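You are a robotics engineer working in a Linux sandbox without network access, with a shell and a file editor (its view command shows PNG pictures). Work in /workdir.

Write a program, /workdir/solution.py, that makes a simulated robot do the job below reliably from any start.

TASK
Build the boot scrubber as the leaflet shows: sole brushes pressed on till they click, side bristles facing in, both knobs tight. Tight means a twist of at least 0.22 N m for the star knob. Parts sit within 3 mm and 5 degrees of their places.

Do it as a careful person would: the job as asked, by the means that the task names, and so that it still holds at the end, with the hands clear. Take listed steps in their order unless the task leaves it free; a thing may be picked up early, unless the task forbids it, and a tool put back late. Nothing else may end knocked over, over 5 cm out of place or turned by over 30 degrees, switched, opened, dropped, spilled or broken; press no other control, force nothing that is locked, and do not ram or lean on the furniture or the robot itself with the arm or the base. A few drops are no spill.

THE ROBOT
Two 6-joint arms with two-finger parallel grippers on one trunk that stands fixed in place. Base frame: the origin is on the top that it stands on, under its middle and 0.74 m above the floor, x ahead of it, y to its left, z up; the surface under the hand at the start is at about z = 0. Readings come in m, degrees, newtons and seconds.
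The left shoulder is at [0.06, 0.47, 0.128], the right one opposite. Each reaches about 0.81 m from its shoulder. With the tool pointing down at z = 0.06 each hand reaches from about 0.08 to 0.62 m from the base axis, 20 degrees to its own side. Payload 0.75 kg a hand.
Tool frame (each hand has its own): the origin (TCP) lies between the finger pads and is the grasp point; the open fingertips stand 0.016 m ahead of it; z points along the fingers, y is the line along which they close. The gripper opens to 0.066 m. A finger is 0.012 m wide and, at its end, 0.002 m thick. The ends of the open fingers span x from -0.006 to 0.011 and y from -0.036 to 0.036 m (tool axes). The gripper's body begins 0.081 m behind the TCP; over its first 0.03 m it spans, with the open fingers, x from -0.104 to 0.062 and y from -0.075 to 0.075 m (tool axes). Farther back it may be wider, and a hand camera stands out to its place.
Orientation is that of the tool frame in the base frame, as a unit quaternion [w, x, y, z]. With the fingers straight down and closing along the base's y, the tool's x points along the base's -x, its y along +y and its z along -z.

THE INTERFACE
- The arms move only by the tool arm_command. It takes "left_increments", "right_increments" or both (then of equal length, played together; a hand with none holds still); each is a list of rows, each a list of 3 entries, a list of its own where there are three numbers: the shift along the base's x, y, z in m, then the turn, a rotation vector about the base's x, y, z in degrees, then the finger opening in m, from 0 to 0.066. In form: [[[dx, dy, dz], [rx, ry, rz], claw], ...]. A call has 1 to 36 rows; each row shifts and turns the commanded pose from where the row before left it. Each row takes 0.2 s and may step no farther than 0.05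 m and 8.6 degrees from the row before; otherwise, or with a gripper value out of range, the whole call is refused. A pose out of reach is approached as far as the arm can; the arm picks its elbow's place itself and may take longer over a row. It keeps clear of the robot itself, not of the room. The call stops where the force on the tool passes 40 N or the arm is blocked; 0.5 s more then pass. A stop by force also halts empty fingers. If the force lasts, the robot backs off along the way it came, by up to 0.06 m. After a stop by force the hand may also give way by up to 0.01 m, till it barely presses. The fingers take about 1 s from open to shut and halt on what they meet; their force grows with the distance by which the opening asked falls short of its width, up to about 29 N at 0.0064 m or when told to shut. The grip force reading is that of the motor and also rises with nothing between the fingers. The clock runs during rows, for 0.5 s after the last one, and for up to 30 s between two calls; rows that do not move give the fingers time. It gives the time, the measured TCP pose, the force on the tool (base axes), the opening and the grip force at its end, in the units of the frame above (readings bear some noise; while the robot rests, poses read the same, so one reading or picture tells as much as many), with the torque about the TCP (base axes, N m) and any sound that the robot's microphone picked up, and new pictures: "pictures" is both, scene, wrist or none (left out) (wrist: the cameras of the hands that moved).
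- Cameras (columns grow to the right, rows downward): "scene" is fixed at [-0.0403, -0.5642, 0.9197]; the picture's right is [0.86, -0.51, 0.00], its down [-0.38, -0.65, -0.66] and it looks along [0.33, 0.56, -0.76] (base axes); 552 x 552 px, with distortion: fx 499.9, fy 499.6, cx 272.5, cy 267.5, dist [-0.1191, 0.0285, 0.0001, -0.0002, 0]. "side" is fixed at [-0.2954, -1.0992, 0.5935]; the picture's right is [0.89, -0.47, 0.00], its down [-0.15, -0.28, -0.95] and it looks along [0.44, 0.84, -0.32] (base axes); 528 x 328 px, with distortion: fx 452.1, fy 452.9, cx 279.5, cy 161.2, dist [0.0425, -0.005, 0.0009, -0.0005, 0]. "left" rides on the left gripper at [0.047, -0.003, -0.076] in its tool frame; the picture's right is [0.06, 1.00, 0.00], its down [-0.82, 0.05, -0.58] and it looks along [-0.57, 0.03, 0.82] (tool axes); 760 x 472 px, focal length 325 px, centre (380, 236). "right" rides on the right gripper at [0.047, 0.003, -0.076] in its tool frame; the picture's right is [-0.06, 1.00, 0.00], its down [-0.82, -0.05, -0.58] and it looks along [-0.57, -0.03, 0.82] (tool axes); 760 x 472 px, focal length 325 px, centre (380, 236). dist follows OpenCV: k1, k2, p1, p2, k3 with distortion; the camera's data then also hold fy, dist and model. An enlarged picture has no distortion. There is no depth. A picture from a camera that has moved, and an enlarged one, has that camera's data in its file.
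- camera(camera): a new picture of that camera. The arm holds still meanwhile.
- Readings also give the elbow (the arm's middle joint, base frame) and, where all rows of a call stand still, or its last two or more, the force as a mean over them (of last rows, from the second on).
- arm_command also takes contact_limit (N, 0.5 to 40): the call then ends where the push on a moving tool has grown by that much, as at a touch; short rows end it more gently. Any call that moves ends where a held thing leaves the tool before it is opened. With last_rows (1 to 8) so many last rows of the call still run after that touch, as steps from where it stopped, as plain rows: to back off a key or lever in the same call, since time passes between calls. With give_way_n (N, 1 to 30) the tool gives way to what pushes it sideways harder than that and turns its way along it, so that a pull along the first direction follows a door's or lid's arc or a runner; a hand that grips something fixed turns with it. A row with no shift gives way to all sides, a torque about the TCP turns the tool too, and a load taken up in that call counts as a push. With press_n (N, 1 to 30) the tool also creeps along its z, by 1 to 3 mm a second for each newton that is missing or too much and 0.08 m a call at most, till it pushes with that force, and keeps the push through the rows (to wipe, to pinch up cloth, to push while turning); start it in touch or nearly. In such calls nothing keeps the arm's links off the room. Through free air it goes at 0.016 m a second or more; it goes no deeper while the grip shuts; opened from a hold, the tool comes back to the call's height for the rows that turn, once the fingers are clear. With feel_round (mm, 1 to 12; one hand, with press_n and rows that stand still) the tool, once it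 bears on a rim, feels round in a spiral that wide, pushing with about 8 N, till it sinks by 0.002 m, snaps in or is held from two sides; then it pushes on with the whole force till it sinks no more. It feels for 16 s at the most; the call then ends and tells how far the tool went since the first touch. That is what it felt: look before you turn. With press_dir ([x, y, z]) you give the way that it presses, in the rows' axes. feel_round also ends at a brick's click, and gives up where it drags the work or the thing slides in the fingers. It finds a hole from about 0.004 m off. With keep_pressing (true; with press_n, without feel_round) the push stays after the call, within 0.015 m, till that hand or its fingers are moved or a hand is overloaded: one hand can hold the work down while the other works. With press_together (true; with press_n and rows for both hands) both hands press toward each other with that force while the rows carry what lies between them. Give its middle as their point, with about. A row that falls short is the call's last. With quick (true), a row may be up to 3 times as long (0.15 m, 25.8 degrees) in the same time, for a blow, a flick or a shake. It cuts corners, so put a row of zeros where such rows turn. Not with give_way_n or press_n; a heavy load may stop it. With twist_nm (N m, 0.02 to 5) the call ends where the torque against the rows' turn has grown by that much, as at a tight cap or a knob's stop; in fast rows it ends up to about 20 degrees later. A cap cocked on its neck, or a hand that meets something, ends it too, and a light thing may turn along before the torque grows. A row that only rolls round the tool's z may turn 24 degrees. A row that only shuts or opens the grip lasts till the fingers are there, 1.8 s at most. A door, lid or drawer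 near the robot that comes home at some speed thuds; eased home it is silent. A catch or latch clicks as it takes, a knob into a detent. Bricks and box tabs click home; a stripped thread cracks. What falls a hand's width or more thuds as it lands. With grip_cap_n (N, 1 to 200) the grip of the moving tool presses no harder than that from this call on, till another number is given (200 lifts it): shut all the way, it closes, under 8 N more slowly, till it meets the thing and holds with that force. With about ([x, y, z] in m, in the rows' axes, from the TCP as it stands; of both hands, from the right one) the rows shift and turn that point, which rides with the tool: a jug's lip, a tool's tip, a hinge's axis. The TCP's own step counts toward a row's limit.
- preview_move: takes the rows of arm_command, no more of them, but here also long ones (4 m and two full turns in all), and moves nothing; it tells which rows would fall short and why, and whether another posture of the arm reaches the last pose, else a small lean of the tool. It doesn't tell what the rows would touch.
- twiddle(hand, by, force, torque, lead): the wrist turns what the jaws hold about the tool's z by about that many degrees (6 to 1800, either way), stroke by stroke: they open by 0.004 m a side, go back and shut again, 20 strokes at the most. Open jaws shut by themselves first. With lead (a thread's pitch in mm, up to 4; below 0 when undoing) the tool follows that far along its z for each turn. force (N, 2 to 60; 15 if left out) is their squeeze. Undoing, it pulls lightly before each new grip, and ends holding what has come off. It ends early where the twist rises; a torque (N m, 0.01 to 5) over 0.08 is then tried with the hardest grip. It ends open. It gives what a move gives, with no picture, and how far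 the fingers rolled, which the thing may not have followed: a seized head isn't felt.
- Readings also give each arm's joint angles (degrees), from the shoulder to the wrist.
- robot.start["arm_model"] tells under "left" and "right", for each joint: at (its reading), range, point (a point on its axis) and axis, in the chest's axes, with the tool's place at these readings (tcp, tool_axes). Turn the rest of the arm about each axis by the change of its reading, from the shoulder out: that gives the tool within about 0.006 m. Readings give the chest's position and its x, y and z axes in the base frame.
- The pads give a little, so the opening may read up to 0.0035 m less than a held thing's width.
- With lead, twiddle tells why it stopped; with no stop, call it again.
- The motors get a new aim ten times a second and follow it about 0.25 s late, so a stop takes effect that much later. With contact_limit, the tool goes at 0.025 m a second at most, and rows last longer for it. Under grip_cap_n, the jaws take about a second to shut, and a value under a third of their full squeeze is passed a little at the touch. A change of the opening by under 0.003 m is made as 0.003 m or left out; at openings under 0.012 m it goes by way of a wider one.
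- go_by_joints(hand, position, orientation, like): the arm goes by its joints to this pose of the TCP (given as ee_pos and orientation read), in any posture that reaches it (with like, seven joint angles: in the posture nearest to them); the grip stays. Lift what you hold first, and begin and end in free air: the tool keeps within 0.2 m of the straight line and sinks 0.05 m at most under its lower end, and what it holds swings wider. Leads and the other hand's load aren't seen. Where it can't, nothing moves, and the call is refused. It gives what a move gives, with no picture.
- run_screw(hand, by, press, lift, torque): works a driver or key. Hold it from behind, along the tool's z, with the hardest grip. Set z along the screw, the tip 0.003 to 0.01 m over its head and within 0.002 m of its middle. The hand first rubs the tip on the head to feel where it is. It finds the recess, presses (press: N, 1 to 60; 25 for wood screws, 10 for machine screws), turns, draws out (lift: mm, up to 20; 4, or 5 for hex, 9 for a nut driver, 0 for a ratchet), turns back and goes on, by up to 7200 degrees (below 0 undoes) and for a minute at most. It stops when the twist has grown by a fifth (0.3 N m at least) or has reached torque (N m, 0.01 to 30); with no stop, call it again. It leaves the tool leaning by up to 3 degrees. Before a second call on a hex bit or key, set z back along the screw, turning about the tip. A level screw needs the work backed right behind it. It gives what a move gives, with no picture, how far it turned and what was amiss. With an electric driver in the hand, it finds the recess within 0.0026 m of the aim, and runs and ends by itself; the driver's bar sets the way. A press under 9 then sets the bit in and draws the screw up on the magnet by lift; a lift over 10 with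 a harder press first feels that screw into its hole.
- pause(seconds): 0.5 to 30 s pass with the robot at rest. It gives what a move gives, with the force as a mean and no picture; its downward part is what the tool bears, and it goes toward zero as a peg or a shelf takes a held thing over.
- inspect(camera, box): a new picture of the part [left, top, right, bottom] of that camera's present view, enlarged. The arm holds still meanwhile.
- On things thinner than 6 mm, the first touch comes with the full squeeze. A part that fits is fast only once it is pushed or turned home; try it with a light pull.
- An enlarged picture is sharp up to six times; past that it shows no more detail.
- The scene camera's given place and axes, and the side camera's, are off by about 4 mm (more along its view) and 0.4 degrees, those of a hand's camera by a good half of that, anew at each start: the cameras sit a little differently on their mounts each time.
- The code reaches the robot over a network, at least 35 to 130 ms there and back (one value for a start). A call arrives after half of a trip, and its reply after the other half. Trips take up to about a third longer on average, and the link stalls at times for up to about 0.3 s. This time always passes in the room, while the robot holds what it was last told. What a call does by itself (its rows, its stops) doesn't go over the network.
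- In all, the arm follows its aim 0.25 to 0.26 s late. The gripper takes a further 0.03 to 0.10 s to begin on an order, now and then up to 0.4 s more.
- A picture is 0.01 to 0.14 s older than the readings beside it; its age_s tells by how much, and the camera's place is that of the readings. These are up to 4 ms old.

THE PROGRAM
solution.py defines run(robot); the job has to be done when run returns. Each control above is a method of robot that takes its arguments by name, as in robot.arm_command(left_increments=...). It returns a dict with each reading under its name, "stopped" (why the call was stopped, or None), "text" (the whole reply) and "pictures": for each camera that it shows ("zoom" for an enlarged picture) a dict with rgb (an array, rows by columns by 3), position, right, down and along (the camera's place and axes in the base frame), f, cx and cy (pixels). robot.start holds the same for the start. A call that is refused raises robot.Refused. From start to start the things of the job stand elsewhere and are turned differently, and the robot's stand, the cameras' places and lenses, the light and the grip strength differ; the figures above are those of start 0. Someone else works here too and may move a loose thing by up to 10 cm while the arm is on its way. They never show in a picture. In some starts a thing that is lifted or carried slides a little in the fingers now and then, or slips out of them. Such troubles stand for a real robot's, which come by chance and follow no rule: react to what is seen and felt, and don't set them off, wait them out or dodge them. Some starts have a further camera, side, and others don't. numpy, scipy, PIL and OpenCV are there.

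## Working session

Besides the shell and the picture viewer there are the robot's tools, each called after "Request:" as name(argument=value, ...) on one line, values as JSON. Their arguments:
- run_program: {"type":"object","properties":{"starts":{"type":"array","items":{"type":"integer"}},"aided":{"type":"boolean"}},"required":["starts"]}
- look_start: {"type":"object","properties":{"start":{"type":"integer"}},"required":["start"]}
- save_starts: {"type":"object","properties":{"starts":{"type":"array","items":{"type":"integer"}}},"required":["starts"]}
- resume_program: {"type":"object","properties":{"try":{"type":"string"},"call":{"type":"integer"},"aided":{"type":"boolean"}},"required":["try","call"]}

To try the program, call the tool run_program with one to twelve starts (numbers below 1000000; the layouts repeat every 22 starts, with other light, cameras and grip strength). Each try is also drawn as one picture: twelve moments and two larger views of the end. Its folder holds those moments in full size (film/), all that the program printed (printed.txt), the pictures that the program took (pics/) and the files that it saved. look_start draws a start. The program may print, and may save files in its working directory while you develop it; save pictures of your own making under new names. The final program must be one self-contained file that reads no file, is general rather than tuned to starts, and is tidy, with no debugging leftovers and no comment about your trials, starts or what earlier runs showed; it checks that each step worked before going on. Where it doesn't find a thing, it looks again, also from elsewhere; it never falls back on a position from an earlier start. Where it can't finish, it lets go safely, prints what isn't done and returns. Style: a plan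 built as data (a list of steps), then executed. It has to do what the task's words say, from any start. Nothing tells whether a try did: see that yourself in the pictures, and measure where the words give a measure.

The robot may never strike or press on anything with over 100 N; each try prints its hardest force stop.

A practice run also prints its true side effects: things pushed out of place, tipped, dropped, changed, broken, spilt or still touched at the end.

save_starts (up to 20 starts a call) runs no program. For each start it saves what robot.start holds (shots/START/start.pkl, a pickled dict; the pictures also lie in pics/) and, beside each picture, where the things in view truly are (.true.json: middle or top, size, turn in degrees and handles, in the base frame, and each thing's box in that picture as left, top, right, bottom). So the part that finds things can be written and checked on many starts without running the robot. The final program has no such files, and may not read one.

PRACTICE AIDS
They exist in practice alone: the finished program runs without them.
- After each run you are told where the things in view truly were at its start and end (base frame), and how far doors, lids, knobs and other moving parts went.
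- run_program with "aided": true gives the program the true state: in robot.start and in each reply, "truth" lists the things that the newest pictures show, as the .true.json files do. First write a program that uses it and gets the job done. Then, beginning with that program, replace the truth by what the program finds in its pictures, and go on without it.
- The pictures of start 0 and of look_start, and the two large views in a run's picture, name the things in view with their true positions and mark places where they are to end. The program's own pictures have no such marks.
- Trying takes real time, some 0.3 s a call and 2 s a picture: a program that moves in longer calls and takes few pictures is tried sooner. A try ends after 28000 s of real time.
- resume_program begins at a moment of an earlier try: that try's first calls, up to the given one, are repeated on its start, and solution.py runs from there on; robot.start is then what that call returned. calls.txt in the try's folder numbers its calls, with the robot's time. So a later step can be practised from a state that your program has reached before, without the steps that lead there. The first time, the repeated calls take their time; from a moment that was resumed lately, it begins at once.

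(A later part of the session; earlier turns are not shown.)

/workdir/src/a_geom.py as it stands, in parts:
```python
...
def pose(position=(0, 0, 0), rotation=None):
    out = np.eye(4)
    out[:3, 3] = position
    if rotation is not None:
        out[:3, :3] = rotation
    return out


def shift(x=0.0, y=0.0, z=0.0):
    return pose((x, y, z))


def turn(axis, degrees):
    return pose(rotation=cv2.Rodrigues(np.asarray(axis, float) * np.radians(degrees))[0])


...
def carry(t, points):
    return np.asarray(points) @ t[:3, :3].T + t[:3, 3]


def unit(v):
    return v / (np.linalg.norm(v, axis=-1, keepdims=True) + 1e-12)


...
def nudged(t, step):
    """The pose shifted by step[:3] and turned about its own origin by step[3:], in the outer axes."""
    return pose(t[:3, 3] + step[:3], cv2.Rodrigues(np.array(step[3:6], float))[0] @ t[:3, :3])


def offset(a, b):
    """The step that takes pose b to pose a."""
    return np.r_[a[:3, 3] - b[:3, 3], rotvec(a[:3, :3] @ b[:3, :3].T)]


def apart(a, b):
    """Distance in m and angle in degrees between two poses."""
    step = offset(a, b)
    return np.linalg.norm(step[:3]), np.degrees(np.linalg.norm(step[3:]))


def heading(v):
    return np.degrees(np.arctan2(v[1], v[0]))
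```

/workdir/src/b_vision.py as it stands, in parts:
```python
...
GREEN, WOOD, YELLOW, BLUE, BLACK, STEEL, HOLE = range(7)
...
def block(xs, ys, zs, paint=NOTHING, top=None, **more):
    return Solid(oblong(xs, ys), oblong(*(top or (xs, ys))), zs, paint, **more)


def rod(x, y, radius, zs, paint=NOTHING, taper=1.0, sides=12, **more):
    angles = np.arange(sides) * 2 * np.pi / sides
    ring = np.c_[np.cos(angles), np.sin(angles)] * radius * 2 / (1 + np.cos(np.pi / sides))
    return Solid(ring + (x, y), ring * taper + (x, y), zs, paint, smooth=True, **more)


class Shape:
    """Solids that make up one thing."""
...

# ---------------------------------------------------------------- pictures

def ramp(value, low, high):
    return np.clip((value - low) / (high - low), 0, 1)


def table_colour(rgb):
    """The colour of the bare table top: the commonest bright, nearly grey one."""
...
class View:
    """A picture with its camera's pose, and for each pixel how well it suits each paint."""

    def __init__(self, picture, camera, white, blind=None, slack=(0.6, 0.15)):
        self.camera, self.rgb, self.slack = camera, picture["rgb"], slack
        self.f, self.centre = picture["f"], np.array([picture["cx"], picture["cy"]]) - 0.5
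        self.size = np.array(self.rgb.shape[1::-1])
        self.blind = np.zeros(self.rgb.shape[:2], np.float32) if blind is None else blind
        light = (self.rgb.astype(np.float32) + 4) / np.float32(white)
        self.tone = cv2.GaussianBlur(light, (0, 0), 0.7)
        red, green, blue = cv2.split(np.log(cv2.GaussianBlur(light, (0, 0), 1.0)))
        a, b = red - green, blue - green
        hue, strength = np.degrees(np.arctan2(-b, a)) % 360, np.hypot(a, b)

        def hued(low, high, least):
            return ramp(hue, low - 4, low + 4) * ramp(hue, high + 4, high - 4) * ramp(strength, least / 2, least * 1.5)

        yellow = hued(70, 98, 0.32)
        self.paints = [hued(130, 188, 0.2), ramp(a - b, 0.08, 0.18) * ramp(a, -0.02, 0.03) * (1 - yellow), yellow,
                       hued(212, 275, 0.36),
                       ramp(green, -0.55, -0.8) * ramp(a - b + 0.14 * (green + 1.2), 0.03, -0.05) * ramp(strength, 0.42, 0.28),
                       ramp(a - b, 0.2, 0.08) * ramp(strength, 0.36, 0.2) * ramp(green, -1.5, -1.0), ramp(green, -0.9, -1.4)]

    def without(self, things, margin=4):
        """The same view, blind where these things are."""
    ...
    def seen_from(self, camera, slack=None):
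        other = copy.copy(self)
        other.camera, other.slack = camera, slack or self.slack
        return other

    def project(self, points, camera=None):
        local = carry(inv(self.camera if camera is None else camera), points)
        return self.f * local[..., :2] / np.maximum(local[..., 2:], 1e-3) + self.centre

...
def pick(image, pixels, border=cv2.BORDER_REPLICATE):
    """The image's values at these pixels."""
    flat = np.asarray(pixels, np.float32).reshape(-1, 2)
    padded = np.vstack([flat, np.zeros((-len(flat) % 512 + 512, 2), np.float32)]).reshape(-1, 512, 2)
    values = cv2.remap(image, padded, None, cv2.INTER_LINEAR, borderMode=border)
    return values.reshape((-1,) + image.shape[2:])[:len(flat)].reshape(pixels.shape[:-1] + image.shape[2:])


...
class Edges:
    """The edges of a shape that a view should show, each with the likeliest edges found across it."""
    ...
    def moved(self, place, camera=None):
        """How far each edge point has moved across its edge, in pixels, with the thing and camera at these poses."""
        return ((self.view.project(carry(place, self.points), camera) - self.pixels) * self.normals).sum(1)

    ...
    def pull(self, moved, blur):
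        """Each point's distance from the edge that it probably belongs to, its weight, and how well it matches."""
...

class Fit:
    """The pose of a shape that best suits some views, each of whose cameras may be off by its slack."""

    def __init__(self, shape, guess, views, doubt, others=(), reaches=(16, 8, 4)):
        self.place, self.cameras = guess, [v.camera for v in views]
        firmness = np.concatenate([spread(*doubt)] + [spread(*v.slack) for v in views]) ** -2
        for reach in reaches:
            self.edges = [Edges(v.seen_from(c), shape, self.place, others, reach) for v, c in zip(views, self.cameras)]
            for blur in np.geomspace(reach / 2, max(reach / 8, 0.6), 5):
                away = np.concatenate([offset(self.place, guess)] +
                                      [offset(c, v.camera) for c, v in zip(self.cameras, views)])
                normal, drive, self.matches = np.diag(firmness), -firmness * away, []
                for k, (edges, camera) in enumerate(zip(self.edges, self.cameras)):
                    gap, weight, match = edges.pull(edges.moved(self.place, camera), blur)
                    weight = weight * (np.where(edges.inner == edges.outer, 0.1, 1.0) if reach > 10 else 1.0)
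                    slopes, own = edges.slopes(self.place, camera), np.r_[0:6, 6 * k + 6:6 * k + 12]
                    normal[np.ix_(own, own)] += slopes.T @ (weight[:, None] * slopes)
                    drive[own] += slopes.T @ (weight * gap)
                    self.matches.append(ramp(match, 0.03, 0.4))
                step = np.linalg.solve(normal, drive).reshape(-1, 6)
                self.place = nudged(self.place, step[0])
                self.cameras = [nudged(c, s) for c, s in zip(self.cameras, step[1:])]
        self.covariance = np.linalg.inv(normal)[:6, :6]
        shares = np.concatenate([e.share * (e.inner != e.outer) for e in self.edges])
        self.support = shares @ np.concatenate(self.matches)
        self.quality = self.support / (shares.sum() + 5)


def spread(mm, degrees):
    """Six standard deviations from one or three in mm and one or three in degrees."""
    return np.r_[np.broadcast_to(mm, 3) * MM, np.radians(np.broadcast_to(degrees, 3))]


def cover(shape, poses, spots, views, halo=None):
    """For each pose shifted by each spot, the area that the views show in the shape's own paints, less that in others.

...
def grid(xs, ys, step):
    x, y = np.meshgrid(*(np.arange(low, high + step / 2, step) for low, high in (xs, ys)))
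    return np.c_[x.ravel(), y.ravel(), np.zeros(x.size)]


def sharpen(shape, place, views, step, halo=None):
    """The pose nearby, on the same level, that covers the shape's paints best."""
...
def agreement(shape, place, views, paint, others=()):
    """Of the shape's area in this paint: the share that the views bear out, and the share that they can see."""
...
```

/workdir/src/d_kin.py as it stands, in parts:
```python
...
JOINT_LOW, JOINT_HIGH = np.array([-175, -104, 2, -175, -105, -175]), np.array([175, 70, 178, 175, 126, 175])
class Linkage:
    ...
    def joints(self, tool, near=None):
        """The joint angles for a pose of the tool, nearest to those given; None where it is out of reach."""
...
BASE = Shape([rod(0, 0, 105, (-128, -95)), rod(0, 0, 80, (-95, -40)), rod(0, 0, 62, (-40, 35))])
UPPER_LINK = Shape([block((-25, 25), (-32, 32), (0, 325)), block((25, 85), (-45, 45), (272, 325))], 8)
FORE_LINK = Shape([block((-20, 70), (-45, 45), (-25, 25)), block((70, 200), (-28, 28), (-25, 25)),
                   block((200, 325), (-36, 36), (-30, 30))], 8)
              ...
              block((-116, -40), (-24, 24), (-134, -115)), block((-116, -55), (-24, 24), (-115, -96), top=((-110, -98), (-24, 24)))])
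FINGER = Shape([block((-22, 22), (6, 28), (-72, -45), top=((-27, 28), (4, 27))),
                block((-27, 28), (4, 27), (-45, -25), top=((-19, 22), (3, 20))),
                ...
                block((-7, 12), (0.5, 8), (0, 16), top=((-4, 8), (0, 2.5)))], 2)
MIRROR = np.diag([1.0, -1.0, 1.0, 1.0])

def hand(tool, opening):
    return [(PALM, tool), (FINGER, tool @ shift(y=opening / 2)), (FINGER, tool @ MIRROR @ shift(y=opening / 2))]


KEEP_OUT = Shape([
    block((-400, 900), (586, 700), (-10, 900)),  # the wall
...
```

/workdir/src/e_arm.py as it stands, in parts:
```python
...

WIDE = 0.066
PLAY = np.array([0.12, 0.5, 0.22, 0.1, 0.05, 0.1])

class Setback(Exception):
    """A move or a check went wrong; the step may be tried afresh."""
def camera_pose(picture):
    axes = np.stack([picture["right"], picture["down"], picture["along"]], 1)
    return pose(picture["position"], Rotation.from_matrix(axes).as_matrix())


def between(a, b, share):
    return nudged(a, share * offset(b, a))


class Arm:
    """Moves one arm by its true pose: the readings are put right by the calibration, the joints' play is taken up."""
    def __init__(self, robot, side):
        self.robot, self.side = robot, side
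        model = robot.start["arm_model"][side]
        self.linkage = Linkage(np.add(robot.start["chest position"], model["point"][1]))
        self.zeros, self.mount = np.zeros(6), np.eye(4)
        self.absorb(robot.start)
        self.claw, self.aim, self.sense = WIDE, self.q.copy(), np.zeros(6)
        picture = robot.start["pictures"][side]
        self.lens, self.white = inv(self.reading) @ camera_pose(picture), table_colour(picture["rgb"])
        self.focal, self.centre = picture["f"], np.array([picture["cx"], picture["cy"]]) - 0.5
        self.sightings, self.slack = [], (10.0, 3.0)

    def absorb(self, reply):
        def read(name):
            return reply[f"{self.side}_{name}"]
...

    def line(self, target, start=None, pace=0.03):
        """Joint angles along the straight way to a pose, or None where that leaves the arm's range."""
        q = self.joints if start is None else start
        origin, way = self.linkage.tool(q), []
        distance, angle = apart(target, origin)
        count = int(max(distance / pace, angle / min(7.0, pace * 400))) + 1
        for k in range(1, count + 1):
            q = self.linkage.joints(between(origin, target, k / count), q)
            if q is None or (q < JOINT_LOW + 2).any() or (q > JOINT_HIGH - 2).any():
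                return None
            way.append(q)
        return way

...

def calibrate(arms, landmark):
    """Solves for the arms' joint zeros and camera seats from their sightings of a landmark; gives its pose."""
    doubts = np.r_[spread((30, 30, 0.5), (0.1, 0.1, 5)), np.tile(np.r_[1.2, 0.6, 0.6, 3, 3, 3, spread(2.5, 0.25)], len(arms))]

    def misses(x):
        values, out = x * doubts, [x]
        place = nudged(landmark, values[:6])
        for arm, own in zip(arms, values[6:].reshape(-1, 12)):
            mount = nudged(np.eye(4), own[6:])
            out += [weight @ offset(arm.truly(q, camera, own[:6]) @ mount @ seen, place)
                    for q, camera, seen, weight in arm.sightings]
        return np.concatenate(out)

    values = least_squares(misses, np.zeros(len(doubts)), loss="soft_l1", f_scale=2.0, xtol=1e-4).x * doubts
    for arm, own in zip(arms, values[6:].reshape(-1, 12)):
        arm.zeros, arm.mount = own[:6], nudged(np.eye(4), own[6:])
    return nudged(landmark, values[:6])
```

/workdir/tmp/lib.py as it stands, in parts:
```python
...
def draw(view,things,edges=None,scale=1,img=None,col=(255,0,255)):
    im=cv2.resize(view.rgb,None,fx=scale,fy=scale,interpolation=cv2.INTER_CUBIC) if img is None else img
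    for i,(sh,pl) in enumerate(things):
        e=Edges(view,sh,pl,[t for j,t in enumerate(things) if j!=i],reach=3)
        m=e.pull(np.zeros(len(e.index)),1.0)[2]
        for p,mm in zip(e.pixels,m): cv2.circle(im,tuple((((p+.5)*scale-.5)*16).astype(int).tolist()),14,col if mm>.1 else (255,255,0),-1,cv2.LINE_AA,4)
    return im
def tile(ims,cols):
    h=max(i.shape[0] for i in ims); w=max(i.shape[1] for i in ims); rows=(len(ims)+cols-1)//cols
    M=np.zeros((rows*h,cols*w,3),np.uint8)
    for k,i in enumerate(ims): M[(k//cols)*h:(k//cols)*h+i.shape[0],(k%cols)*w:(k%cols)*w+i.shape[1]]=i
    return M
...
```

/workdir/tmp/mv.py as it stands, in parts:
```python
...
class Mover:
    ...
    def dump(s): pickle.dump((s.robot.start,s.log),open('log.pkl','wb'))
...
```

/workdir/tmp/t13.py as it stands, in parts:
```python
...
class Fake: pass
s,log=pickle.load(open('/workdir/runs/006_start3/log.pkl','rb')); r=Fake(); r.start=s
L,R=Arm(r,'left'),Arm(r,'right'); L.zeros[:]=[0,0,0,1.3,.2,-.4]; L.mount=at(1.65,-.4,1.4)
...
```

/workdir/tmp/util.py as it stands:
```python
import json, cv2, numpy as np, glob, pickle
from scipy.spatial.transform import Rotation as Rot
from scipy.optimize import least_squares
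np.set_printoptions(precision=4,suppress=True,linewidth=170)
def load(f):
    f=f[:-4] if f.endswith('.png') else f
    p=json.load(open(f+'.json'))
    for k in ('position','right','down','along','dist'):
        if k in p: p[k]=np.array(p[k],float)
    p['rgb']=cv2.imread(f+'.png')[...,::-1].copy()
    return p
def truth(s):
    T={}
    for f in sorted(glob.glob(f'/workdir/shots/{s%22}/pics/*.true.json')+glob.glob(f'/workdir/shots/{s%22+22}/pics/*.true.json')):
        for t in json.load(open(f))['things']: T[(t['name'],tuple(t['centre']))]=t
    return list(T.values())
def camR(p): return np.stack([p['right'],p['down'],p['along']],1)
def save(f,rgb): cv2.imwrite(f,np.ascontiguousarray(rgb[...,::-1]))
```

View /workdir/tmp/m1.png

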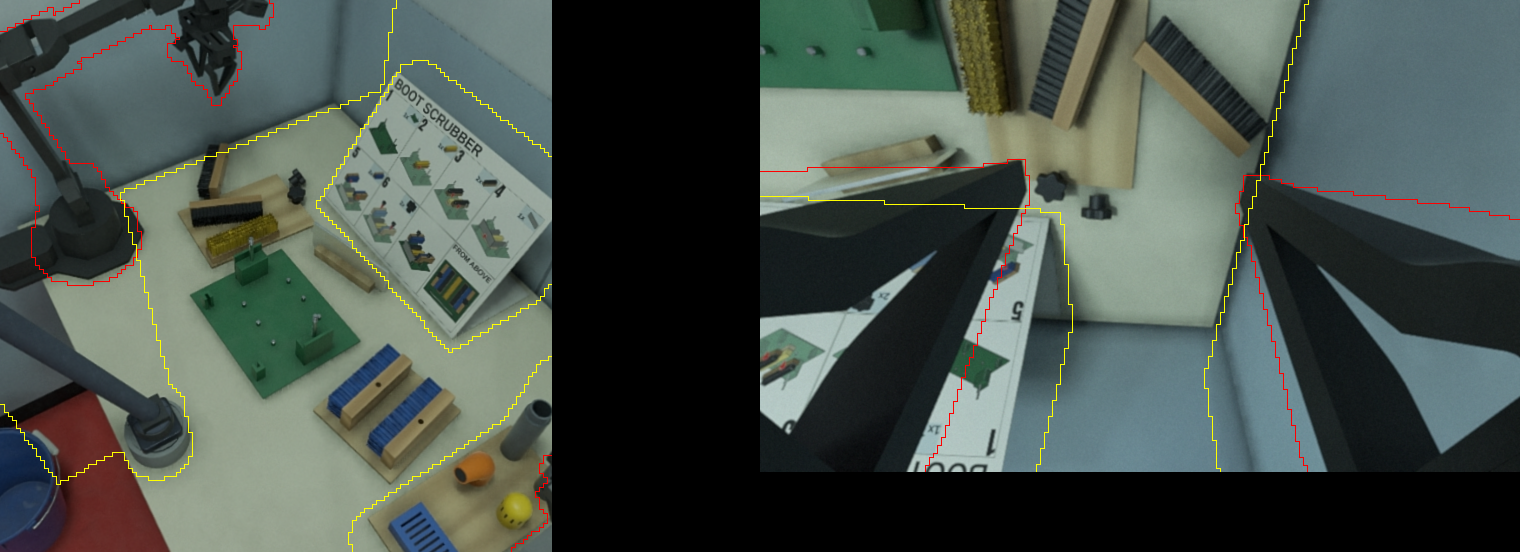

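```bash
cd /workdir; python3 - <<'E'
s=open('src/d_kin.py').read()
a=s.index('FINGER = Shape'); b=s.index('MIRROR =')
s=s[:a]+'''FINGER = Shape([block((-24, 22), (4.5, 28), (-72, -45), top=((-29, 28), (2.5, 27))),
                block((-29, 28), (2.5, 27), (-45, -25), top=((-20, 22), (1.5, 20))),
                block((-20, 22), (1.5, 20), (-25, 0), top=((-7, 12), (0.3, 8))),
                block((-7, 12), (0.3, 8), (0, 16), top=((-4, 8), (0, 2.5)))], 2)
'''+s[b:]
a=s.index('KEEP_OUT')
s=s[:a]+'''TABLE = Shape([block((-400, 900), (-1000, 700), (-300, 0))])
WALL_AND_POLE = Shape([block((-400, 900), (586, 700), (-10, 900)), rod(0, 0, 55, (-10, 120)), block((-150, 30), (-35, 35), (120, 900))])
LEAFLET_AND_NEXT_WORKPLACE = Shape([block((528, 760), (-108, 328), (-10, 275), top=((705, 760), (-108, 328))),
                                    block((180, 760), (-900, -280), (-10, 90)), block((440, 760), (-900, -285), (90, 290))])
ROOM = [(shape, np.eye(4)) for shape in (LEAFLET_AND_NEXT_WORKPLACE, WALL_AND_POLE, TABLE)]
WORK_AREA = (0.08, 0.68), (-0.29, 0.575)
'''
open('src/d_kin.py','w').write(s)

s=open('src/b_vision.py').read()
a=s.index('class Fit:'); b=s.index('def spread')
s=s[:a]+'''class Fit:
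    """The pose of a shape that best suits some views, each of whose cameras may be off by its slack.

    doubt: how far the guess may be off, in mm and degrees, along the given axes; reaches: how far to look for edges, in mm.
    """

    def __init__(self, shape, guess, views, doubt, others=(), reaches=(10, 5, 2.5, 1.2), axes=np.eye(4)):
        self.place, self.cameras = guess, [v.camera for v in views]
        firmness = np.diag(np.concatenate([spread(*doubt)] + [spread(*v.slack) for v in views]) ** -2)
        both = np.kron(np.eye(2), axes[:3, :3])
        firmness[:6, :6] = both @ firmness[:6, :6] @ both.T
        for reach in reaches:
            spans = [int(np.clip(reach * MM * v.f / np.linalg.norm(c[:3, 3] - guess[:3, 3]), 3, 40))
                     for v, c in zip(views, self.cameras)]
            self.edges = [Edges(v.seen_from(c), shape, self.place, others, span) for v, c, span in zip(views, self.cameras, spans)]
            for blur in np.geomspace(0.5, 0.125, 5):
                away = np.concatenate([offset(self.place, guess)] + [offset(c, v.camera) for c, v in zip(self.cameras, views)])
                normal, drive, matches = firmness.copy(), -firmness @ away, []
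                for k, (edges, camera) in enumerate(zip(self.edges, self.cameras)):
                    gap, weight, match = edges.pull(edges.moved(self.place, camera), max(blur * spans[k], 0.6))
                    weight = weight * np.where((edges.inner == edges.outer) & (reach > 6), 0.1, 1.0)
                    slopes, own = edges.slopes(self.place, camera), np.r_[0:6, 6 * k + 6:6 * k + 12]
                    normal[np.ix_(own, own)] += slopes.T @ (weight[:, None] * slopes)
                    drive[own] += slopes.T @ (weight * gap)
                    matches.append(ramp(match, 0.03, 0.4))
                step = np.linalg.solve(normal, drive).reshape(-1, 6)
                self.place = nudged(self.place, step[0])
                self.cameras = [nudged(c, s) for c, s in zip(self.cameras, step[1:])]
        self.covariance = np.linalg.inv(normal)[:6, :6]
        shares = [e.share * (e.inner != e.outer) for e in self.edges]
        self.qualities = [share @ match / (share.sum() + 5) for share, match in zip(shares, matches)]
        self.quality = np.concatenate(shares) @ np.concatenate(matches) / (np.concatenate(shares).sum() + 5)


'''+s[b:]
s=s.replace('''    def __init__(self, picture, camera, white, blind=None, slack=(0.6, 0.15)):''','''    def __init__(self, picture, camera, white, slack):''')
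s=s.replace("self.blind = np.zeros(self.rgb.shape[:2], np.float32) if blind is None else blind","self.blind = np.zeros(self.rgb.shape[:2], np.float32)")
open('src/b_vision.py','w').write(s)

s=open('src/e_arm.py').read()
a=s.index('    def line('); b=s.index('def calibrate')
s=s[:a]+'''    def body(self, q=None, opening=None):
        upper, fore, tool = self.linkage.links(self.joints if q is None else q)
        return [(BASE, pose(self.linkage.shoulder)), (UPPER_LINK, upper), (FORE_LINK, fore),
                *hand(self.tool if q is None else tool, self.opening if opening is None else opening)]

    def reach(self, tool):
        """Joint angles for a pose, well inside the arm's range; None if there are none."""
        q = self.linkage.joints(tool)
        return q if q is not None and (q > EASY_LOW).all() and (q < EASY_HIGH).all() else None

    def line(self, target, pace):
        """Joint angles along the straight way to a pose, a row for each pace, slowing down at the end."""
        q, origin, way = self.joints, self.tool, []
        distance, angle = apart(target, origin)
        count = int(max(distance / pace, angle / min(6.0, pace * 400))) + 1
        for k in range(1, count + 1):
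            q = self.linkage.joints(between(origin, target, np.sin(np.pi / 2 * k / count)), q)
            if q is None or (q < JOINT_LOW).any() or (q > JOINT_HIGH).any():
                raise Setback("a pose is out of reach")
            way.append(q)
        return way

    def sweep(self, start, end):
        """Joint angles evenly from one posture to another, slowing down at the end."""
        length = max(np.abs(end - start).max() / 7, apart(self.linkage.tool(start), self.linkage.tool(end))[0] / 0.04)
        return [start + (end - start) * np.sin(np.pi / 2 * share) for share in np.linspace(0, 1, int(1.4 * length) + 3)[1:]]

    def command(self, rows, **options):
        for first in range(0, len(rows), 36):
            part = [[(row[:3]).tolist(), np.degrees(row[3:]).tolist(), self.claw] for row in rows[first:first + 36]]
            reply = self.absorb(self.robot.arm_command(**{f"{self.side}_increments": part}, **options))
            if reply["stopped"]:
                self.aim, self.sense = self.q.copy(), np.zeros(6)
                break
        return reply

    def follow(self, way, rest=2, **options):
        """Runs through true joint angles, one row each; a joint that turns back is given its play on top."""
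        last, rows = self.q, []
        for q in way:
            step = q - self.zeros - last
            step[np.abs(step) < 0.03] = 0
            sense = np.where(step == 0, self.sense, np.sign(step))
            aim = self.aim + step + (sense - self.sense) * PLAY
            row = offset(self.linkage.tool(aim), self.linkage.tool(self.aim))
            count = int(max(np.linalg.norm(row[:3]) / 0.049, np.degrees(np.linalg.norm(row[3:])) / 8.5)) + 1
            rows += [row / count] * count
            self.aim, self.sense, last = aim, sense, last + step
        return self.command(rows + [STILL] * rest, **options)

    def go(self, target, pace=0.02, **options):
        reply = self.follow(self.line(target, pace), **options)
        if reply["stopped"]:
            raise Setback(f"the {self.side} arm was stopped: {reply['stopped']}")

    def settle(self, target, within=1.0, tries=4, **options):
        """Corrects the tool's pose till it is within so many mm across, and twice that in height."""
        for _ in range(tries):
            miss = offset(target, self.tool) / spread((within, within, 2 * within), (1.5 * within, 1.5 * within, 0.6 * within))
            if max(np.linalg.norm(miss[:2]), *np.abs(miss[2:])) < 1:
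                return
            self.go(between(self.tool, target, 0.85), 0.01, **options)

    def fingers(self, opening, **options):
        self.claw = float(np.clip(opening, 0, WIDE))
        return self.command([STILL] * 3, **options)


'''+s[b:]
s=s.replace("WIDE = 0.066\n","WIDE, STILL = 0.066, np.zeros(6)\nEASY_LOW, EASY_HIGH = np.array([-120, -75, 27, -115, 18, -168]), np.array([120, 66, 165, 115, 121, 168])\n")
s=s.replace("        self.sightings, self.slack = [], (10.0, 3.0)\n","        self.sightings, self.load = [], None\n")
s=s.replace("        self.focal, self.centre = picture[\"f\"], np.array([picture[\"cx\"], picture[\"cy\"]]) - 0.5\n","        self.optics = picture\n")
open('src/e_arm.py','w').write(s)
E
cat > src/f_bench.py <<'E'


# ---------------------------------------------------------------- what stands where

CALIBRATION_VIEWS = {
    "left": [(0, 78, 0.30), (80, 80, 0.27), (140, 82, 0.27), (-10, 50, 0.30), (-90, 75, 0.28), (-150, 80, 0.27), (-40, 85, 0.25)],
    "right": [(0, 60, 0.30), (-40, 55, 0.30), (30, 55, 0.30), (-10, 35, 0.33), (60, 60, 0.30), (10, 42, 0.28)]}
TOUR = [("left", (0.24, 0.42)), ("left", (0.48, 0.42)), ("left", (0.42, 0.10)), ("right", (0.20, -0.16)), ("right", (0.40, -0.14))]
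PARKED = {"left": shift(0.32, 0.36, 0.28) @ DOWN, "right": shift(0.28, -0.50, 0.32) @ DOWN}


class Thing:
    def __init__(self, kind):
        self.kind, self.place, self.fitted, self.views = kind, None, False, []

    @property
    def middle(self):
        return carry(self.place, self.kind.shape.middle)


def first(options):
    return next((option for option in options if option is not None), None)


def zoom_box(picture, camera, points):
    """The part of a camera's picture that holds these points."""
    matrix = np.array([[picture["f"], 0, picture["cx"]], [0, picture["f"], picture["cy"]], [0, 0, 1]], float)
    local = carry(inv(camera), points)
    local[:, :2] = np.clip(local[:, :2] / np.maximum(local[:, 2:], 0.01), -1.2, 1.2)
    local[:, 2] = 1
    pixels = cv2.projectPoints(local, np.zeros(3), np.zeros(3), matrix, np.array(picture.get("dist", [0] * 5), float))[0][:, 0]
    size = np.array(picture["rgb"].shape[1::-1])
    half = np.minimum(size * max(1 / 6, (np.ptp(pixels, axis=0) / size).max()), size) / 2
    middle = np.clip((pixels.min(0) + pixels.max(0)) / 2, half, size - half)
    return [int(v) for v in (*(middle - half), *(middle + half))]


def around(point, radius):
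    return point + radius * np.vstack([np.eye(3), -np.eye(3)])


class Bench:
    """Keeps track of the things on the table by looking, and moves the arms clear of them."""

    def __init__(self, robot):
        self.robot = robot
        self.arms = {side: Arm(robot, side) for side in ("left", "right")}
        self.left, self.right = self.arms.values()
        self.scene = robot.start["pictures"]["scene"]
        self.scene_camera, self.scene_white = camera_pose(self.scene), table_colour(self.scene["rgb"])
        self.frame, self.board, self.holder = Thing(FRAME), Thing(BOARD), Thing(HOLDER)
        self.parts = [Thing(kind) for kind in (YELLOW_SOLE, SIDE_BRUSH, SIDE_BRUSH, BLACK_SOLE, BLACK_SOLE, KNOB, KNOB, BAR)]

    def standing(self, but=()):
        return [thing for thing in (self.frame, self.board, self.holder, *self.parts) if thing.place is not None and thing not in but]

    def shapes(self, but=()):
        return [(thing.kind.shape, thing.place) for thing in self.standing(but)]

    # ---- pictures

    def masked(self, view, margin):
        return view.without(self.left.body() + self.right.body() + ROOM[:1], margin)

    def scene_view(self, points):
        box = zoom_box(self.scene, camera_pose(self.scene), points)
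        picture = self.robot.inspect(camera="scene", box=box)["pictures"]["zoom"]
        camera = self.scene_camera @ inv(camera_pose(self.scene)) @ camera_pose(picture)
        return self.masked(View(picture, camera, self.scene_white, (0.3, 0.03)), 5)

    def overview(self):
        """The work area in two halves, from the scene camera."""
        xs, (low, high) = WORK_AREA
        return [self.scene_view(np.array([(x, y, 0.03) for x in xs for y in ys])) for ys in ((0.15, high), (low, 0.22))]

    def hand_view(self, arm, points=None):
        camera = arm.tool @ arm.lens @ arm.mount
        if points is None:
            picture = self.robot.camera(camera=arm.side)["pictures"][arm.side]
        else:
            picture = self.robot.inspect(camera=arm.side, box=zoom_box(arm.optics, camera, points))["pictures"]["zoom"]
        margin = int((4 if arm.sightings else 14) * picture["f"] / arm.optics["f"])
        return self.masked(View(picture, camera, arm.white, (0.5, 0.12)), margin)

    def viewpoint(self, arm, target, azimuth, elevation, distance):
        """Joint angles from which the hand's camera sees the target above the fingertips, if it is safe there."""
        sight = (turn(Z, azimuth) @ turn(Y, elevation))[:3, 0]
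        tool = turn(Z, azimuth) @ turn(Y, elevation + 15 - 90) @ DOWN
        tool[:3, 3] = target - distance * sight - tool[:3, :3] @ arm.lens[:3, 3]
        q = arm.reach(tool)
        return q if q is not None and self.clearance(arm, q, WIDE) > 0.02 else None

    def look(self, arm, target, distance, count=1):
        """Views of a point from the hand's camera, from well different sides."""
        views, used = [], []
        options = [(azimuth, elevation, self.viewpoint(arm, target, azimuth, elevation, distance + farther), 900 * farther)
                   for azimuth in range(0, 360, 30) for elevation in (76, 62, 48) for farther in (0, 0.06)]
        options = [option for option in options if option[2] is not None]
        while options and len(views) < count:
            def cost(option):
                azimuth, elevation, q, extra = option
                sameness = sum(abs(np.cos(np.radians(azimuth - other))) + 2 * (azimuth == other) for other in used)
                return np.abs(q - arm.joints).max() + 4 * (76 - elevation) + 250 * sameness + 2 * extra
            best = options.pop(int(np.argmin([cost(option) for option in options])))
            self.travel(arm, best[2], WIDE)
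            views.append(self.hand_view(arm))
            used.append(best[0])
        return views

    def tour(self):
        views = [view for side, (x, y) in TOUR for view in self.look(self.arms[side], np.array([x, y, 0.02]), 0.3)]
        self.park(self.right)
        return views

    # ---- finding things

    def hunt(self, kind, views, area, but=(), tries=3):
        """The likeliest pose of a thing of this kind within the area, other than those known; None if there is none."""
        known = [thing for thing in self.standing(but) if thing.kind.paint == kind.paint or kind.paint == WOOD]
        fresh = [view.without([(thing.kind.shape, thing.place) for thing in known], 2) for view in views]
        step = max(kind.shape.radius / 10, 0.005)
        spots, level = grid(*area, step), kind.rests[0][0] @ pose(kind.key) @ at(z=4)
        signs = [pick(v.paints[kind.paint] * (1 - v.blind), v.project(spots + level[:3, 3]), cv2.BORDER_CONSTANT) for v in fresh]
        spots = spots[(np.max(signs, axis=0) > 0.6) & np.all([solid.gap(spots) > 0 for solid in ROOM[0][0].solids], axis=0)]
        if not len(spots):
            return None
        others, found = self.shapes(but), []
        lift, doubt = (at(z=4), ((6, 6, 4), (4, 4, 6))) if kind.fitting else (at(), ((8, 8, 1), (0.5, 0.5, 6)))
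        for rest, period in kind.rests:
            poses = [turn(Z, yaw) @ lift @ rest for yaw in range(0, period, 12)]
            scores = cover(kind.shape, poses, spots, fresh, kind.halo)
            for _ in range(tries):
                k, i = np.unravel_index(scores.argmax(), scores.shape)
                if scores[k, i] <= 0:
                    break
                guess = sharpen(kind.shape, pose(spots[i]) @ poses[k], fresh, step, kind.halo)
                fit = Fit(kind.shape, guess, views, doubt, others)
                share, seen = agreement(kind.shape, fit.place, fresh, kind.paint, others)
                area = cover(kind.shape, [fit.place], np.zeros((1, 3)), fresh)[0, 0] / kind.shape.radius ** 2 / max(seen, 1)
                note("  cand", kind.name, period, fit.place, fit.quality, share, seen, area)  #D
                if fit.quality > 0.35 and share > 0.65 and seen > 0.4:
                    found.append((fit.quality + share + min(seen, 1) + area / 2, fit.place))
                alike = np.abs((np.arange(len(poses)) - k) * 12 % period - period / 2) > period / 2 - 40
                scores[np.ix_(alike, np.linalg.norm(spots - spots[i], axis=1) < 0.04)] = 0
        return max(found, key=lambda f: f[0])[1] if found else None

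    def seek(self, thing, views, area=WORK_AREA):
        """Looks for a thing in these views and notes where it is."""
        place = None
        if thing.kind is BAR and not thing.fitted:
            both = self.hunt(HELD_BAR, views, area, (thing, self.holder), 6)
            if both is not None:
                self.holder.place, place = both, both @ at(z=8)
        thing.place = self.hunt(thing.kind, views, area, (thing,)) if place is None and thing.kind is not BAR else place
        note("seek", thing.kind.name, thing.place)  #D
        return thing.place is not None

    def take_stock(self, views):
        """Forgets the loose parts that aren't where they were, and looks for all that are missing."""
        for thing in self.parts:
            if thing.place is not None and not thing.fitted:
                shown = self.holder if thing.kind is BAR and self.holder.place is not None else thing
                share, seen = agreement(shown.kind.shape, shown.place, views, shown.kind.paint, self.shapes((thing, shown)))
                if seen > 0.3 and share < 0.6:
                    thing.place = None
        for thing in (*self.parts[:-1], self.board, self.parts[-1]):
            if thing.place is None:
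                self.seek(thing, views)

    def sight_frame(self, arm):
        """Takes the frame in the hand's camera as one more sighting for the calibration."""
        view, guess = self.hand_view(arm), self.frame.place
        view.slack = (0.01, 0.001)
        for step in (0.012,) if arm.sightings else (0.03, 0.012):
            guess = sharpen(FRAME.shape, guess, [view], step)
        fit = Fit(FRAME.shape, guess, [view], (20, 5), reaches=(20, 10, 5, 2.5))
        note("sight", arm.side, fit.quality, offset(fit.place, self.frame.place) * 1000)  #D
        if fit.quality > 0.5:
            weight = np.linalg.cholesky(np.linalg.inv(fit.covariance + np.diag(spread(0.4, 0.15) ** 2))).T
            arm.sightings.append((arm.q, arm.reading @ arm.lens, inv(view.camera) @ fit.place, weight))
            self.frame.place = calibrate(list(self.arms.values()), self.frame.place)

    def get_bearings(self):
        """Finds the frame, calibrates both arms and the scene camera on it, and finds the parts."""
        if not self.seek(self.frame, self.overview()) and not self.seek(self.frame, self.tour()):
            raise Setback("the frame wasn't found")
        for arm in (self.right, self.left):
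            middle = self.frame.place[:3, 3]
            for azimuth, elevation, distance in CALIBRATION_VIEWS[arm.side]:
                q = self.viewpoint(arm, middle, heading(middle - arm.linkage.shoulder) + azimuth, elevation, distance)
                if q is not None:
                    self.travel(arm, q, WIDE)
                    self.sight_frame(arm)
            if len(arm.sightings) < 3:
                raise Setback(f"the {arm.side} hand's camera didn't show the frame")
            self.park(arm)
        view = self.scene_view(carry(self.frame.place, FRAME.shape.corners))
        view.slack = (0.01, 0.001)
        seen = Fit(FRAME.shape, sharpen(FRAME.shape, self.frame.place, [view], 0.012), [view], (10, 0.6))
        fit = Fit(FRAME.shape, self.frame.place, [view.seen_from(self.frame.place @ inv(seen.place) @ view.camera, (6, 0.4))],
                  (0.01, 0.001), reaches=(2.5, 1.2))
        note("scene", seen.quality, fit.quality, offset(fit.cameras[0], view.camera) * 1000)  #D
        if fit.quality > 0.4:
            self.scene_camera = fit.cameras[0] @ inv(view.camera) @ self.scene_camera
        self.take_stock(self.tour() + self.overview())

    # ---- moving about

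    def clearance(self, arm, q, opening, but=(), load=None):
        """The least gap between the arm in this posture, with its load, and all else."""
        body = arm.body(q, opening)
        if load is not None:
            body.append((load[0].kind.shape, body[3][1] @ load[1]))
            but = (*but, load[0])
        links, rest = (np.vstack([carry(place, shape.probes) for shape, place in part]) for part in (body[1:3], body[3:]))
        other = self.right if arm is self.left else self.left
        points = np.vstack([links, rest])
        return min([shape.gap(place, points) for shape, place in ROOM + self.shapes(but) + other.body()] +
                   [shape.gap(place, rest) for shape, place in body[:2]])

    def travel(self, arm, q, opening=None):
        """Goes to a posture by a way that keeps clear of everything."""
        opening = arm.claw if opening is None else opening
        room = max(opening, arm.opening)

        def gap(posture):
            return self.clearance(arm, posture, room, load=arm.load)

        def raised(posture, height):
            tool = arm.linkage.tool(posture)
            inward = unit((arm.linkage.shoulder - tool[:3, 3]) * (1, 1, 0))
            return first(arm.reach(pose(height * Z + back * inward) @ tool) for back in (0, 0.04, 0.08))

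        start, hub = arm.joints, arm.reach(PARKED[arm.side])
        margin = min(0.015, gap(start) - MM, gap(q) - MM)
        detours = [[]] + [via for h in (0.05, 0.12) for via in ([raised(start, h)], [raised(q, h)], [raised(start, h), raised(q, h)])]
        for via in detours + [[*before, hub, *after] for before in ([], [raised(start, 0.1)]) for after in ([], [raised(q, 0.1)])]:
            if any(posture is None for posture in via):
                continue
            way = [posture for a, b in itertools.pairwise([start, *via, q]) for posture in arm.sweep(a, b)]
            if all(gap(posture) > margin for a, b in itertools.pairwise([start, *way]) for posture in ((a + b) / 2, b)):
                arm.claw = opening
                reply = arm.follow(way)
                if reply["stopped"]:
                    raise Setback(f"the {arm.side} arm was stopped: {reply['stopped']}")
                return
        raise Setback("there is no clear way")

    def park(self, arm):
        if apart(arm.tool, PARKED[arm.side])[0] > 0.03:
            self.travel(arm, arm.reach(PARKED[arm.side]))
E
cat > tmp/dev.py <<'E'
"""dev harness: runs src/* with notes to dbg.txt, records calls"""
import sys,os,time,pickle,traceback; sys.path.insert(0,'/workdir/tmp')
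import lib
from lib import *
LOG=open('dbg.txt','w') if '/runs/' in os.getcwd() else sys.stdout
STATE=dict(n=0,t=0,truth={},pics=0)
def fmt(a):
    if isinstance(a,np.ndarray) and a.shape==(4,4):
        return '<%.1f %.1f %.1f|y%.1f t%.1f>'%(*(a[:3,3]*1e3),heading(a[:3,1]),np.degrees(np.arccos(np.clip(a[2,2],-1,1))))
    if isinstance(a,np.ndarray): return '['+' '.join('%.2f'%v if abs(v)<10 else '%.1f'%v for v in a.ravel())+']'
    if isinstance(a,(float,np.floating)): return '%.3g'%a
    return str(a)
def note(*a): print('%d:%.0f'%(STATE['n'],STATE['t']),*map(fmt,a),file=LOG,flush=True)
lib.note=note
def e6(a,b): return offset(a,b)*np.r_[[1e3]*3,[57.3]*3]
lib.e6=e6
def snap(name,views,things,scale=1):
    if '/runs/' in os.getcwd() or STATE.get('snap'):
        save('s%03d_%s.jpg'%(STATE['n'],name),tile([draw(v,things,scale=scale) for v in views],min(len(views),2)))
lib.snap=snap
class Rec:
    def __init__(s,robot): s.r=robot; s.start=robot.start; s.Refused=robot.Refused; s.f=open('log.pkl','wb'); s.put(robot.start)
    def put(s,x):
        r=x[2] if isinstance(x,tuple) else x
        pics={k:{**p,'rgb':cv2.imencode('.png',p['rgb'],[16,1])[1]} for k,p in (r.get('pictures') or {}).items()}
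        r={**r,'pictures':pics}; pickle.dump((*x[:2],r) if isinstance(x,tuple) else r,s.f); s.f.flush()
    def __getattr__(s,n):
        f=getattr(s.r,n)
        def g(**kw):
            r=f(**kw); s.put((n,kw,r)); STATE['n']+=1; STATE['t']=r.get('time',STATE['t']); seen(n,kw,r); return r
        return g
def seen(n,kw,r):
    extra=[l for l in r.get('text','').split('\n') if l and not l.startswith(('left','right','chest','time','truth','picture'))] if n not in('inspect','camera') else []
    if extra or r.get('stopped'): note('   !',n,r.get('stopped'),' | '.join(extra)[:400])
def read_log(d):
    out=[]
    with open(d+'/log.pkl','rb') as f:
        while True:
            try: x=pickle.load(f)
            except EOFError: break
            out.append(x)
    return out
def unpack(r): return {**r,'pictures':{k:{**p,'rgb':cv2.imdecode(p['rgb'],1)} for k,p in r['pictures'].items()}}
class End(BaseException): pass
class Replay:
    class Refused(Exception): pass
    def __init__(s,d,stop=10**9,strict=True): s.log=read_log(d); s.start=unpack(s.log[0]); s.stop=stop; STATE['n']=0
    def __getattr__(s,n):
        def g(**kw):
            STATE['n']+=1
            if STATE['n']>=min(len(s.log),s.stop+1): raise End('end of log')
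            m,k,r=s.log[STATE['n']]
            if m!=n: raise End('diverged at %d: %s vs %s'%(STATE['n'],n,m))
            STATE['t']=r.get('time',STATE['t']); seen(n,kw,r); return unpack(r)
        return g
def guarded(f,robot):
    t0=time.time()
    try: f(Rec(robot))
    except Exception: note(traceback.format_exc()); print('CRASH',traceback.format_exc()[-300:])
    note('real',time.time()-t0,'cpu',time.process_time())
E
cat > solution.py <<'E'
import sys; sys.path.insert(0,'/workdir/tmp')
from dev import *
def job(robot):
    b=Bench(robot); b.get_bearings()
    note([a.zeros.round(2) for a in b.arms.values()])
    for t in b.parts:
        if t.place is None: continue
        arm=b.right if t.middle[1]<-.02 else b.left; m=t.middle
        v=b.look(arm,m,.24 if t.kind is not KNOB else .18,2)
        b.seek(t,v,((m[0]-.07,m[0]+.07),(m[1]-.07,m[1]+.07)))
        if t.place is not None: snap(t.kind.name[:5],v,[(t.kind.shape,t.place)])
        if arm is b.right: b.park(arm)
def run(robot): guarded(job,robot)
E
```

```text
(no output)
```

Request:
run_program(starts=[3,10,0,17])

```text
start 3: the program ran to its end; ended at 219 s after 76 calls; force stops 0; side effects: none; picture: runs/009_start3/film.png
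truly, at the start (base frame, m): scrubber frame middle [0.279, 0.106, 0.061], turned -88.0 degrees; mud bar middle [0.466, 0.134, 0.038], turned -74.0 degrees; blue side brush middle [0.338, -0.109, 0.033], turned -78.0 degrees; blue side brush middle [0.356, -0.195, 0.033], turned -78.0 degrees; black sole brush middle [0.326, 0.371, 0.025], turned -113.0 degrees; yellow sole brush middle [0.317, 0.287, 0.031], turned -92.0 degrees; black sole brush middle [0.361, 0.497, 0.021], turned 89.0 degrees; star knob middle [0.506, 0.386, 0.016], turned -92.0 degrees; star knob middle [0.474, 0.335, 0.023], turned -16.0 degrees; sole brush board middle [0.359, 0.349, 0.004], turned -92.0 degrees; yellow glove cap middle [0.4, -0.385, 0.036], turned -90.0 degrees; blower unit middle [0.316, -0.6, 0.043], turned -90.0 degrees; blue filter cover middle [0.26, -0.348, 0.022], turned -90.0 degrees; orange boot nozzle middle [0.383, -0.311, 0.048], turned -90.0 degrees; short tube middle [0.475, -0.385, 0.052], turned -90.0 degrees; long tube middle [0.475, -0.311, 0.082], turned -90.0 degrees
truly, at the end (base frame, m): scrubber frame middle [0.279, 0.106, 0.061], turned -88.0 degrees; mud bar middle [0.466, 0.134, 0.038], turned -74.0 degrees; blue side brush middle [0.338, -0.109, 0.033], turned -78.0 degrees; blue side brush middle [0.356, -0.195, 0.033], turned -78.0 degrees; black sole brush middle [0.326, 0.371, 0.025], turned -113.0 degrees; yellow sole brush middle [0.317, 0.287, 0.031], turned -92.0 degrees; black sole brush middle [0.361, 0.497, 0.021], turned 89.0 degrees; star knob middle [0.506, 0.386, 0.016], turned -92.0 degrees; star knob middle [0.474, 0.335, 0.023], turned -16.0 degrees; leaflet middle [0.629, 0.11, 0.133], turned -90.0 degrees; bar holder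 middle [0.466, 0.134, 0.011], turned -74.0 degrees; blower unit middle [0.316, -0.6, 0.043], turned -90.0 degrees; sole brush board middle [0.359, 0.349, 0.004], turned -92.0 degrees; yellow glove cap middle [0.4, -0.385, 0.036], turned -90.0 degrees; blue filter cover middle [0.26, -0.348, 0.022], turned -90.0 degrees; short tube middle [0.475, -0.385, 0.052], turned -90.0 degrees

start 10: the program ran to its end; ended at 121 s after 43 calls; force stops 0; side effects: none; picture: runs/009_start10/film.png
truly, at the start (base frame, m): scrubber frame middle [0.276, 0.116, 0.061], turned -93.0 degrees; mud bar middle [0.481, 0.074, 0.038], turned -88.0 degrees; blue side brush middle [0.447, -0.144, 0.025], turned -25.0 degrees; blue side brush middle [0.172, -0.158, 0.032], turned 122.0 degrees; black sole brush middle [0.29, 0.355, 0.031], turned -90.0 degrees; yellow sole brush middle [0.29, 0.291, 0.031], turned -90.0 degrees; black sole brush middle [0.314, 0.48, 0.022], turned 62.0 degrees; star knob middle [0.502, 0.379, 0.015], turned -153.0 degrees; star knob middle [0.421, 0.512, 0.015], turned 67.0 degrees; yellow glove cap middle [0.4, -0.385, 0.036], turned -90.0 degrees; blower unit middle [0.316, -0.6, 0.043], turned -90.0 degrees; blue filter cover middle [0.26, -0.348, 0.022], turned -90.0 degrees; orange boot nozzle middle [0.383, -0.311, 0.048], turned -90.0 degrees; short tube middle [0.475, -0.385, 0.052], turned -90.0 degrees; long tube middle [0.475, -0.311, 0.082], turned -90.0 degrees; cover board middle [0.36, -0.348, 0.012], turned -90.0 degrees
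truly, at the end (base frame, m): scrubber frame middle [0.276, 0.116, 0.061], turned -93.0 degrees; mud bar middle [0.481, 0.074, 0.038], turned -88.0 degrees; blue side brush middle [0.447, -0.144, 0.025], turned -25.0 degrees; blue side brush middle [0.172, -0.158, 0.032], turned 122.0 degrees; black sole brush middle [0.29, 0.355, 0.031], turned -90.0 degrees; yellow sole brush middle [0.29, 0.291, 0.031], turned -90.0 degrees; black sole brush middle [0.314, 0.48, 0.022], turned 62.0 degrees; star knob middle [0.502, 0.379, 0.015], turned -153.0 degrees; star knob middle [0.421, 0.512, 0.015], turned 67.0 degrees; sole brush board middle [0.33, 0.355, 0.004], turned -90.0 degrees; blower unit middle [0.316, -0.6, 0.043], turned -90.0 degrees; bar holder middle [0.481, 0.074, 0.011], turned -88.0 degrees; yellow glove cap middle [0.4, -0.385, 0.036], turned -90.0 degrees; blue filter cover middle [0.26, -0.348, 0.022], turned -90.0 degrees; short tube middle [0.475, -0.385, 0.052], turned -90.0 degrees; orange boot nozzle middle [0.383, -0.311, 0.048], turned -90.0 degrees
CRASH arm,m,.24 if t.kind is not KNOB else .18,2)
  File "/workdir/src/f_bench.py", line 105, in look
    self.travel(arm, best[2], WIDE)
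    ~~~~~~~~~~~^^^^^^^^^^^^^^^^^^^^
  File "/workdir/src/f_bench.py", line 247, in travel
    raise Setback("there is no clear way")
lib.Setback: there is no clear way

start 0: the program ran to its end; ended at 203 s after 71 calls; force stops 0; side effects: none; picture: runs/009_start0/film.png
truly, at the start (base frame, m): scrubber frame middle [0.295, 0.108, 0.061], turned -92.0 degrees; mud bar middle [0.443, 0.147, 0.038], turned -89.0 degrees; blue side brush middle [0.326, -0.104, 0.032], turned -91.0 degrees; blue side brush middle [0.194, -0.197, 0.033], turned 106.0 degrees; black sole brush middle [0.284, 0.353, 0.031], turned -94.0 degrees; yellow sole brush middle [0.364, 0.505, 0.017], turned 84.0 degrees; black sole brush middle [0.288, 0.417, 0.031], turned -94.0 degrees; star knob middle [0.276, 0.293, 0.023], turned -114.0 degrees; star knob middle [0.548, 0.401, 0.015], turned 140.0 degrees; sole brush board middle [0.324, 0.35, 0.004], turned -94.0 degrees; yellow glove cap middle [0.4, -0.385, 0.036], turned -90.0 degrees; blower unit middle [0.316, -0.6, 0.043], turned -90.0 degrees; blue filter cover middle [0.26, -0.348, 0.022], turned -90.0 degrees; orange boot nozzle middle [0.383, -0.311, 0.048], turned -90.0 degrees; short tube middle [0.475, -0.385, 0.052], turned -90.0 degrees; long tube middle [0.475, -0.311, 0.082], turned -90.0 degrees
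truly, at the end (base frame, m): scrubber frame middle [0.295, 0.108, 0.061], turned -92.0 degrees; mud bar middle [0.443, 0.147, 0.038], turned -89.0 degrees; blue side brush middle [0.326, -0.104, 0.032], turned -91.0 degrees; blue side brush middle [0.194, -0.197, 0.033], turned 106.0 degrees; black sole brush middle [0.284, 0.353, 0.031], turned -94.0 degrees; yellow sole brush middle [0.364, 0.505, 0.017], turned 84.0 degrees; black sole brush middle [0.288, 0.417, 0.031], turned -94.0 degrees; star knob middle [0.276, 0.293, 0.023], turned -114.0 degrees; star knob middle [0.548, 0.401, 0.015], turned 140.0 degrees; sole brush board middle [0.324, 0.35, 0.004], turned -94.0 degrees; bar holder middle [0.443, 0.147, 0.011], turned -89.0 degrees; blower unit middle [0.316, -0.6, 0.043], turned -90.0 degrees; yellow glove cap middle [0.4, -0.385, 0.036], turned -90.0 degrees; blue filter cover middle [0.26, -0.348, 0.022], turned -90.0 degrees; short tube middle [0.475, -0.385, 0.052], turned -90.0 degrees; orange boot nozzle middle [0.383, -0.311, 0.048], turned -90.0 degrees

start 17: the program ran to its end; ended at 213 s after 77 calls; force stops 0; side effects: none; picture: runs/009_start17/film.png
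truly, at the start (base frame, m): scrubber frame middle [0.271, 0.109, 0.061], turned 90.0 degrees; mud bar middle [0.448, 0.128, 0.038], turned -90.0 degrees; blue side brush middle [0.459, -0.119, 0.025], turned 159.0 degrees; blue side brush middle [0.257, -0.203, 0.033], turned -77.0 degrees; black sole brush middle [0.326, 0.334, 0.025], turned 113.0 degrees; yellow sole brush middle [0.308, 0.511, 0.017], turned 101.0 degrees; black sole brush middle [0.295, 0.41, 0.031], turned -85.0 degrees; star knob middle [0.501, 0.429, 0.015], turned 92.0 degrees; star knob middle [0.493, 0.287, 0.015], turned 88.0 degrees; yellow glove cap middle [0.4, -0.385, 0.036], turned -90.0 degrees; blower unit middle [0.316, -0.6, 0.043], turned -90.0 degrees; blue filter cover middle [0.26, -0.348, 0.022], turned -90.0 degrees; orange boot nozzle middle [0.383, -0.311, 0.048], turned -90.0 degrees; short tube middle [0.475, -0.385, 0.052], turned -90.0 degrees; long tube middle [0.475, -0.311, 0.082], turned -90.0 degrees; cover board middle [0.36, -0.348, 0.012], turned -90.0 degrees
truly, at the end (base frame, m): scrubber frame middle [0.271, 0.109, 0.061], turned 90.0 degrees; mud bar middle [0.448, 0.128, 0.038], turned -90.0 degrees; blue side brush middle [0.459, -0.119, 0.025], turned 159.0 degrees; blue side brush middle [0.257, -0.203, 0.033], turned -77.0 degrees; black sole brush middle [0.326, 0.334, 0.025], turned 113.0 degrees; yellow sole brush middle [0.308, 0.511, 0.017], turned 101.0 degrees; black sole brush middle [0.295, 0.41, 0.031], turned -85.0 degrees; star knob middle [0.501, 0.429, 0.015], turned 92.0 degrees; star knob middle [0.493, 0.287, 0.015], turned 88.0 degrees; bar holder middle [0.448, 0.128, 0.011], turned -90.0 degrees; leaflet middle [0.629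, 0.11, 0.133], turned -90.0 degrees; blower unit middle [0.316, -0.6, 0.043], turned -90.0 degrees; sole brush board middle [0.341, 0.349, 0.004], turned -85.0 degrees; yellow glove cap middle [0.4, -0.385, 0.036], turned -90.0 degrees; blue filter cover middle [0.26, -0.348, 0.022], turned -90.0 degrees; orange boot nozzle middle [0.383, -0.311, 0.048], turned -90.0 degrees
```

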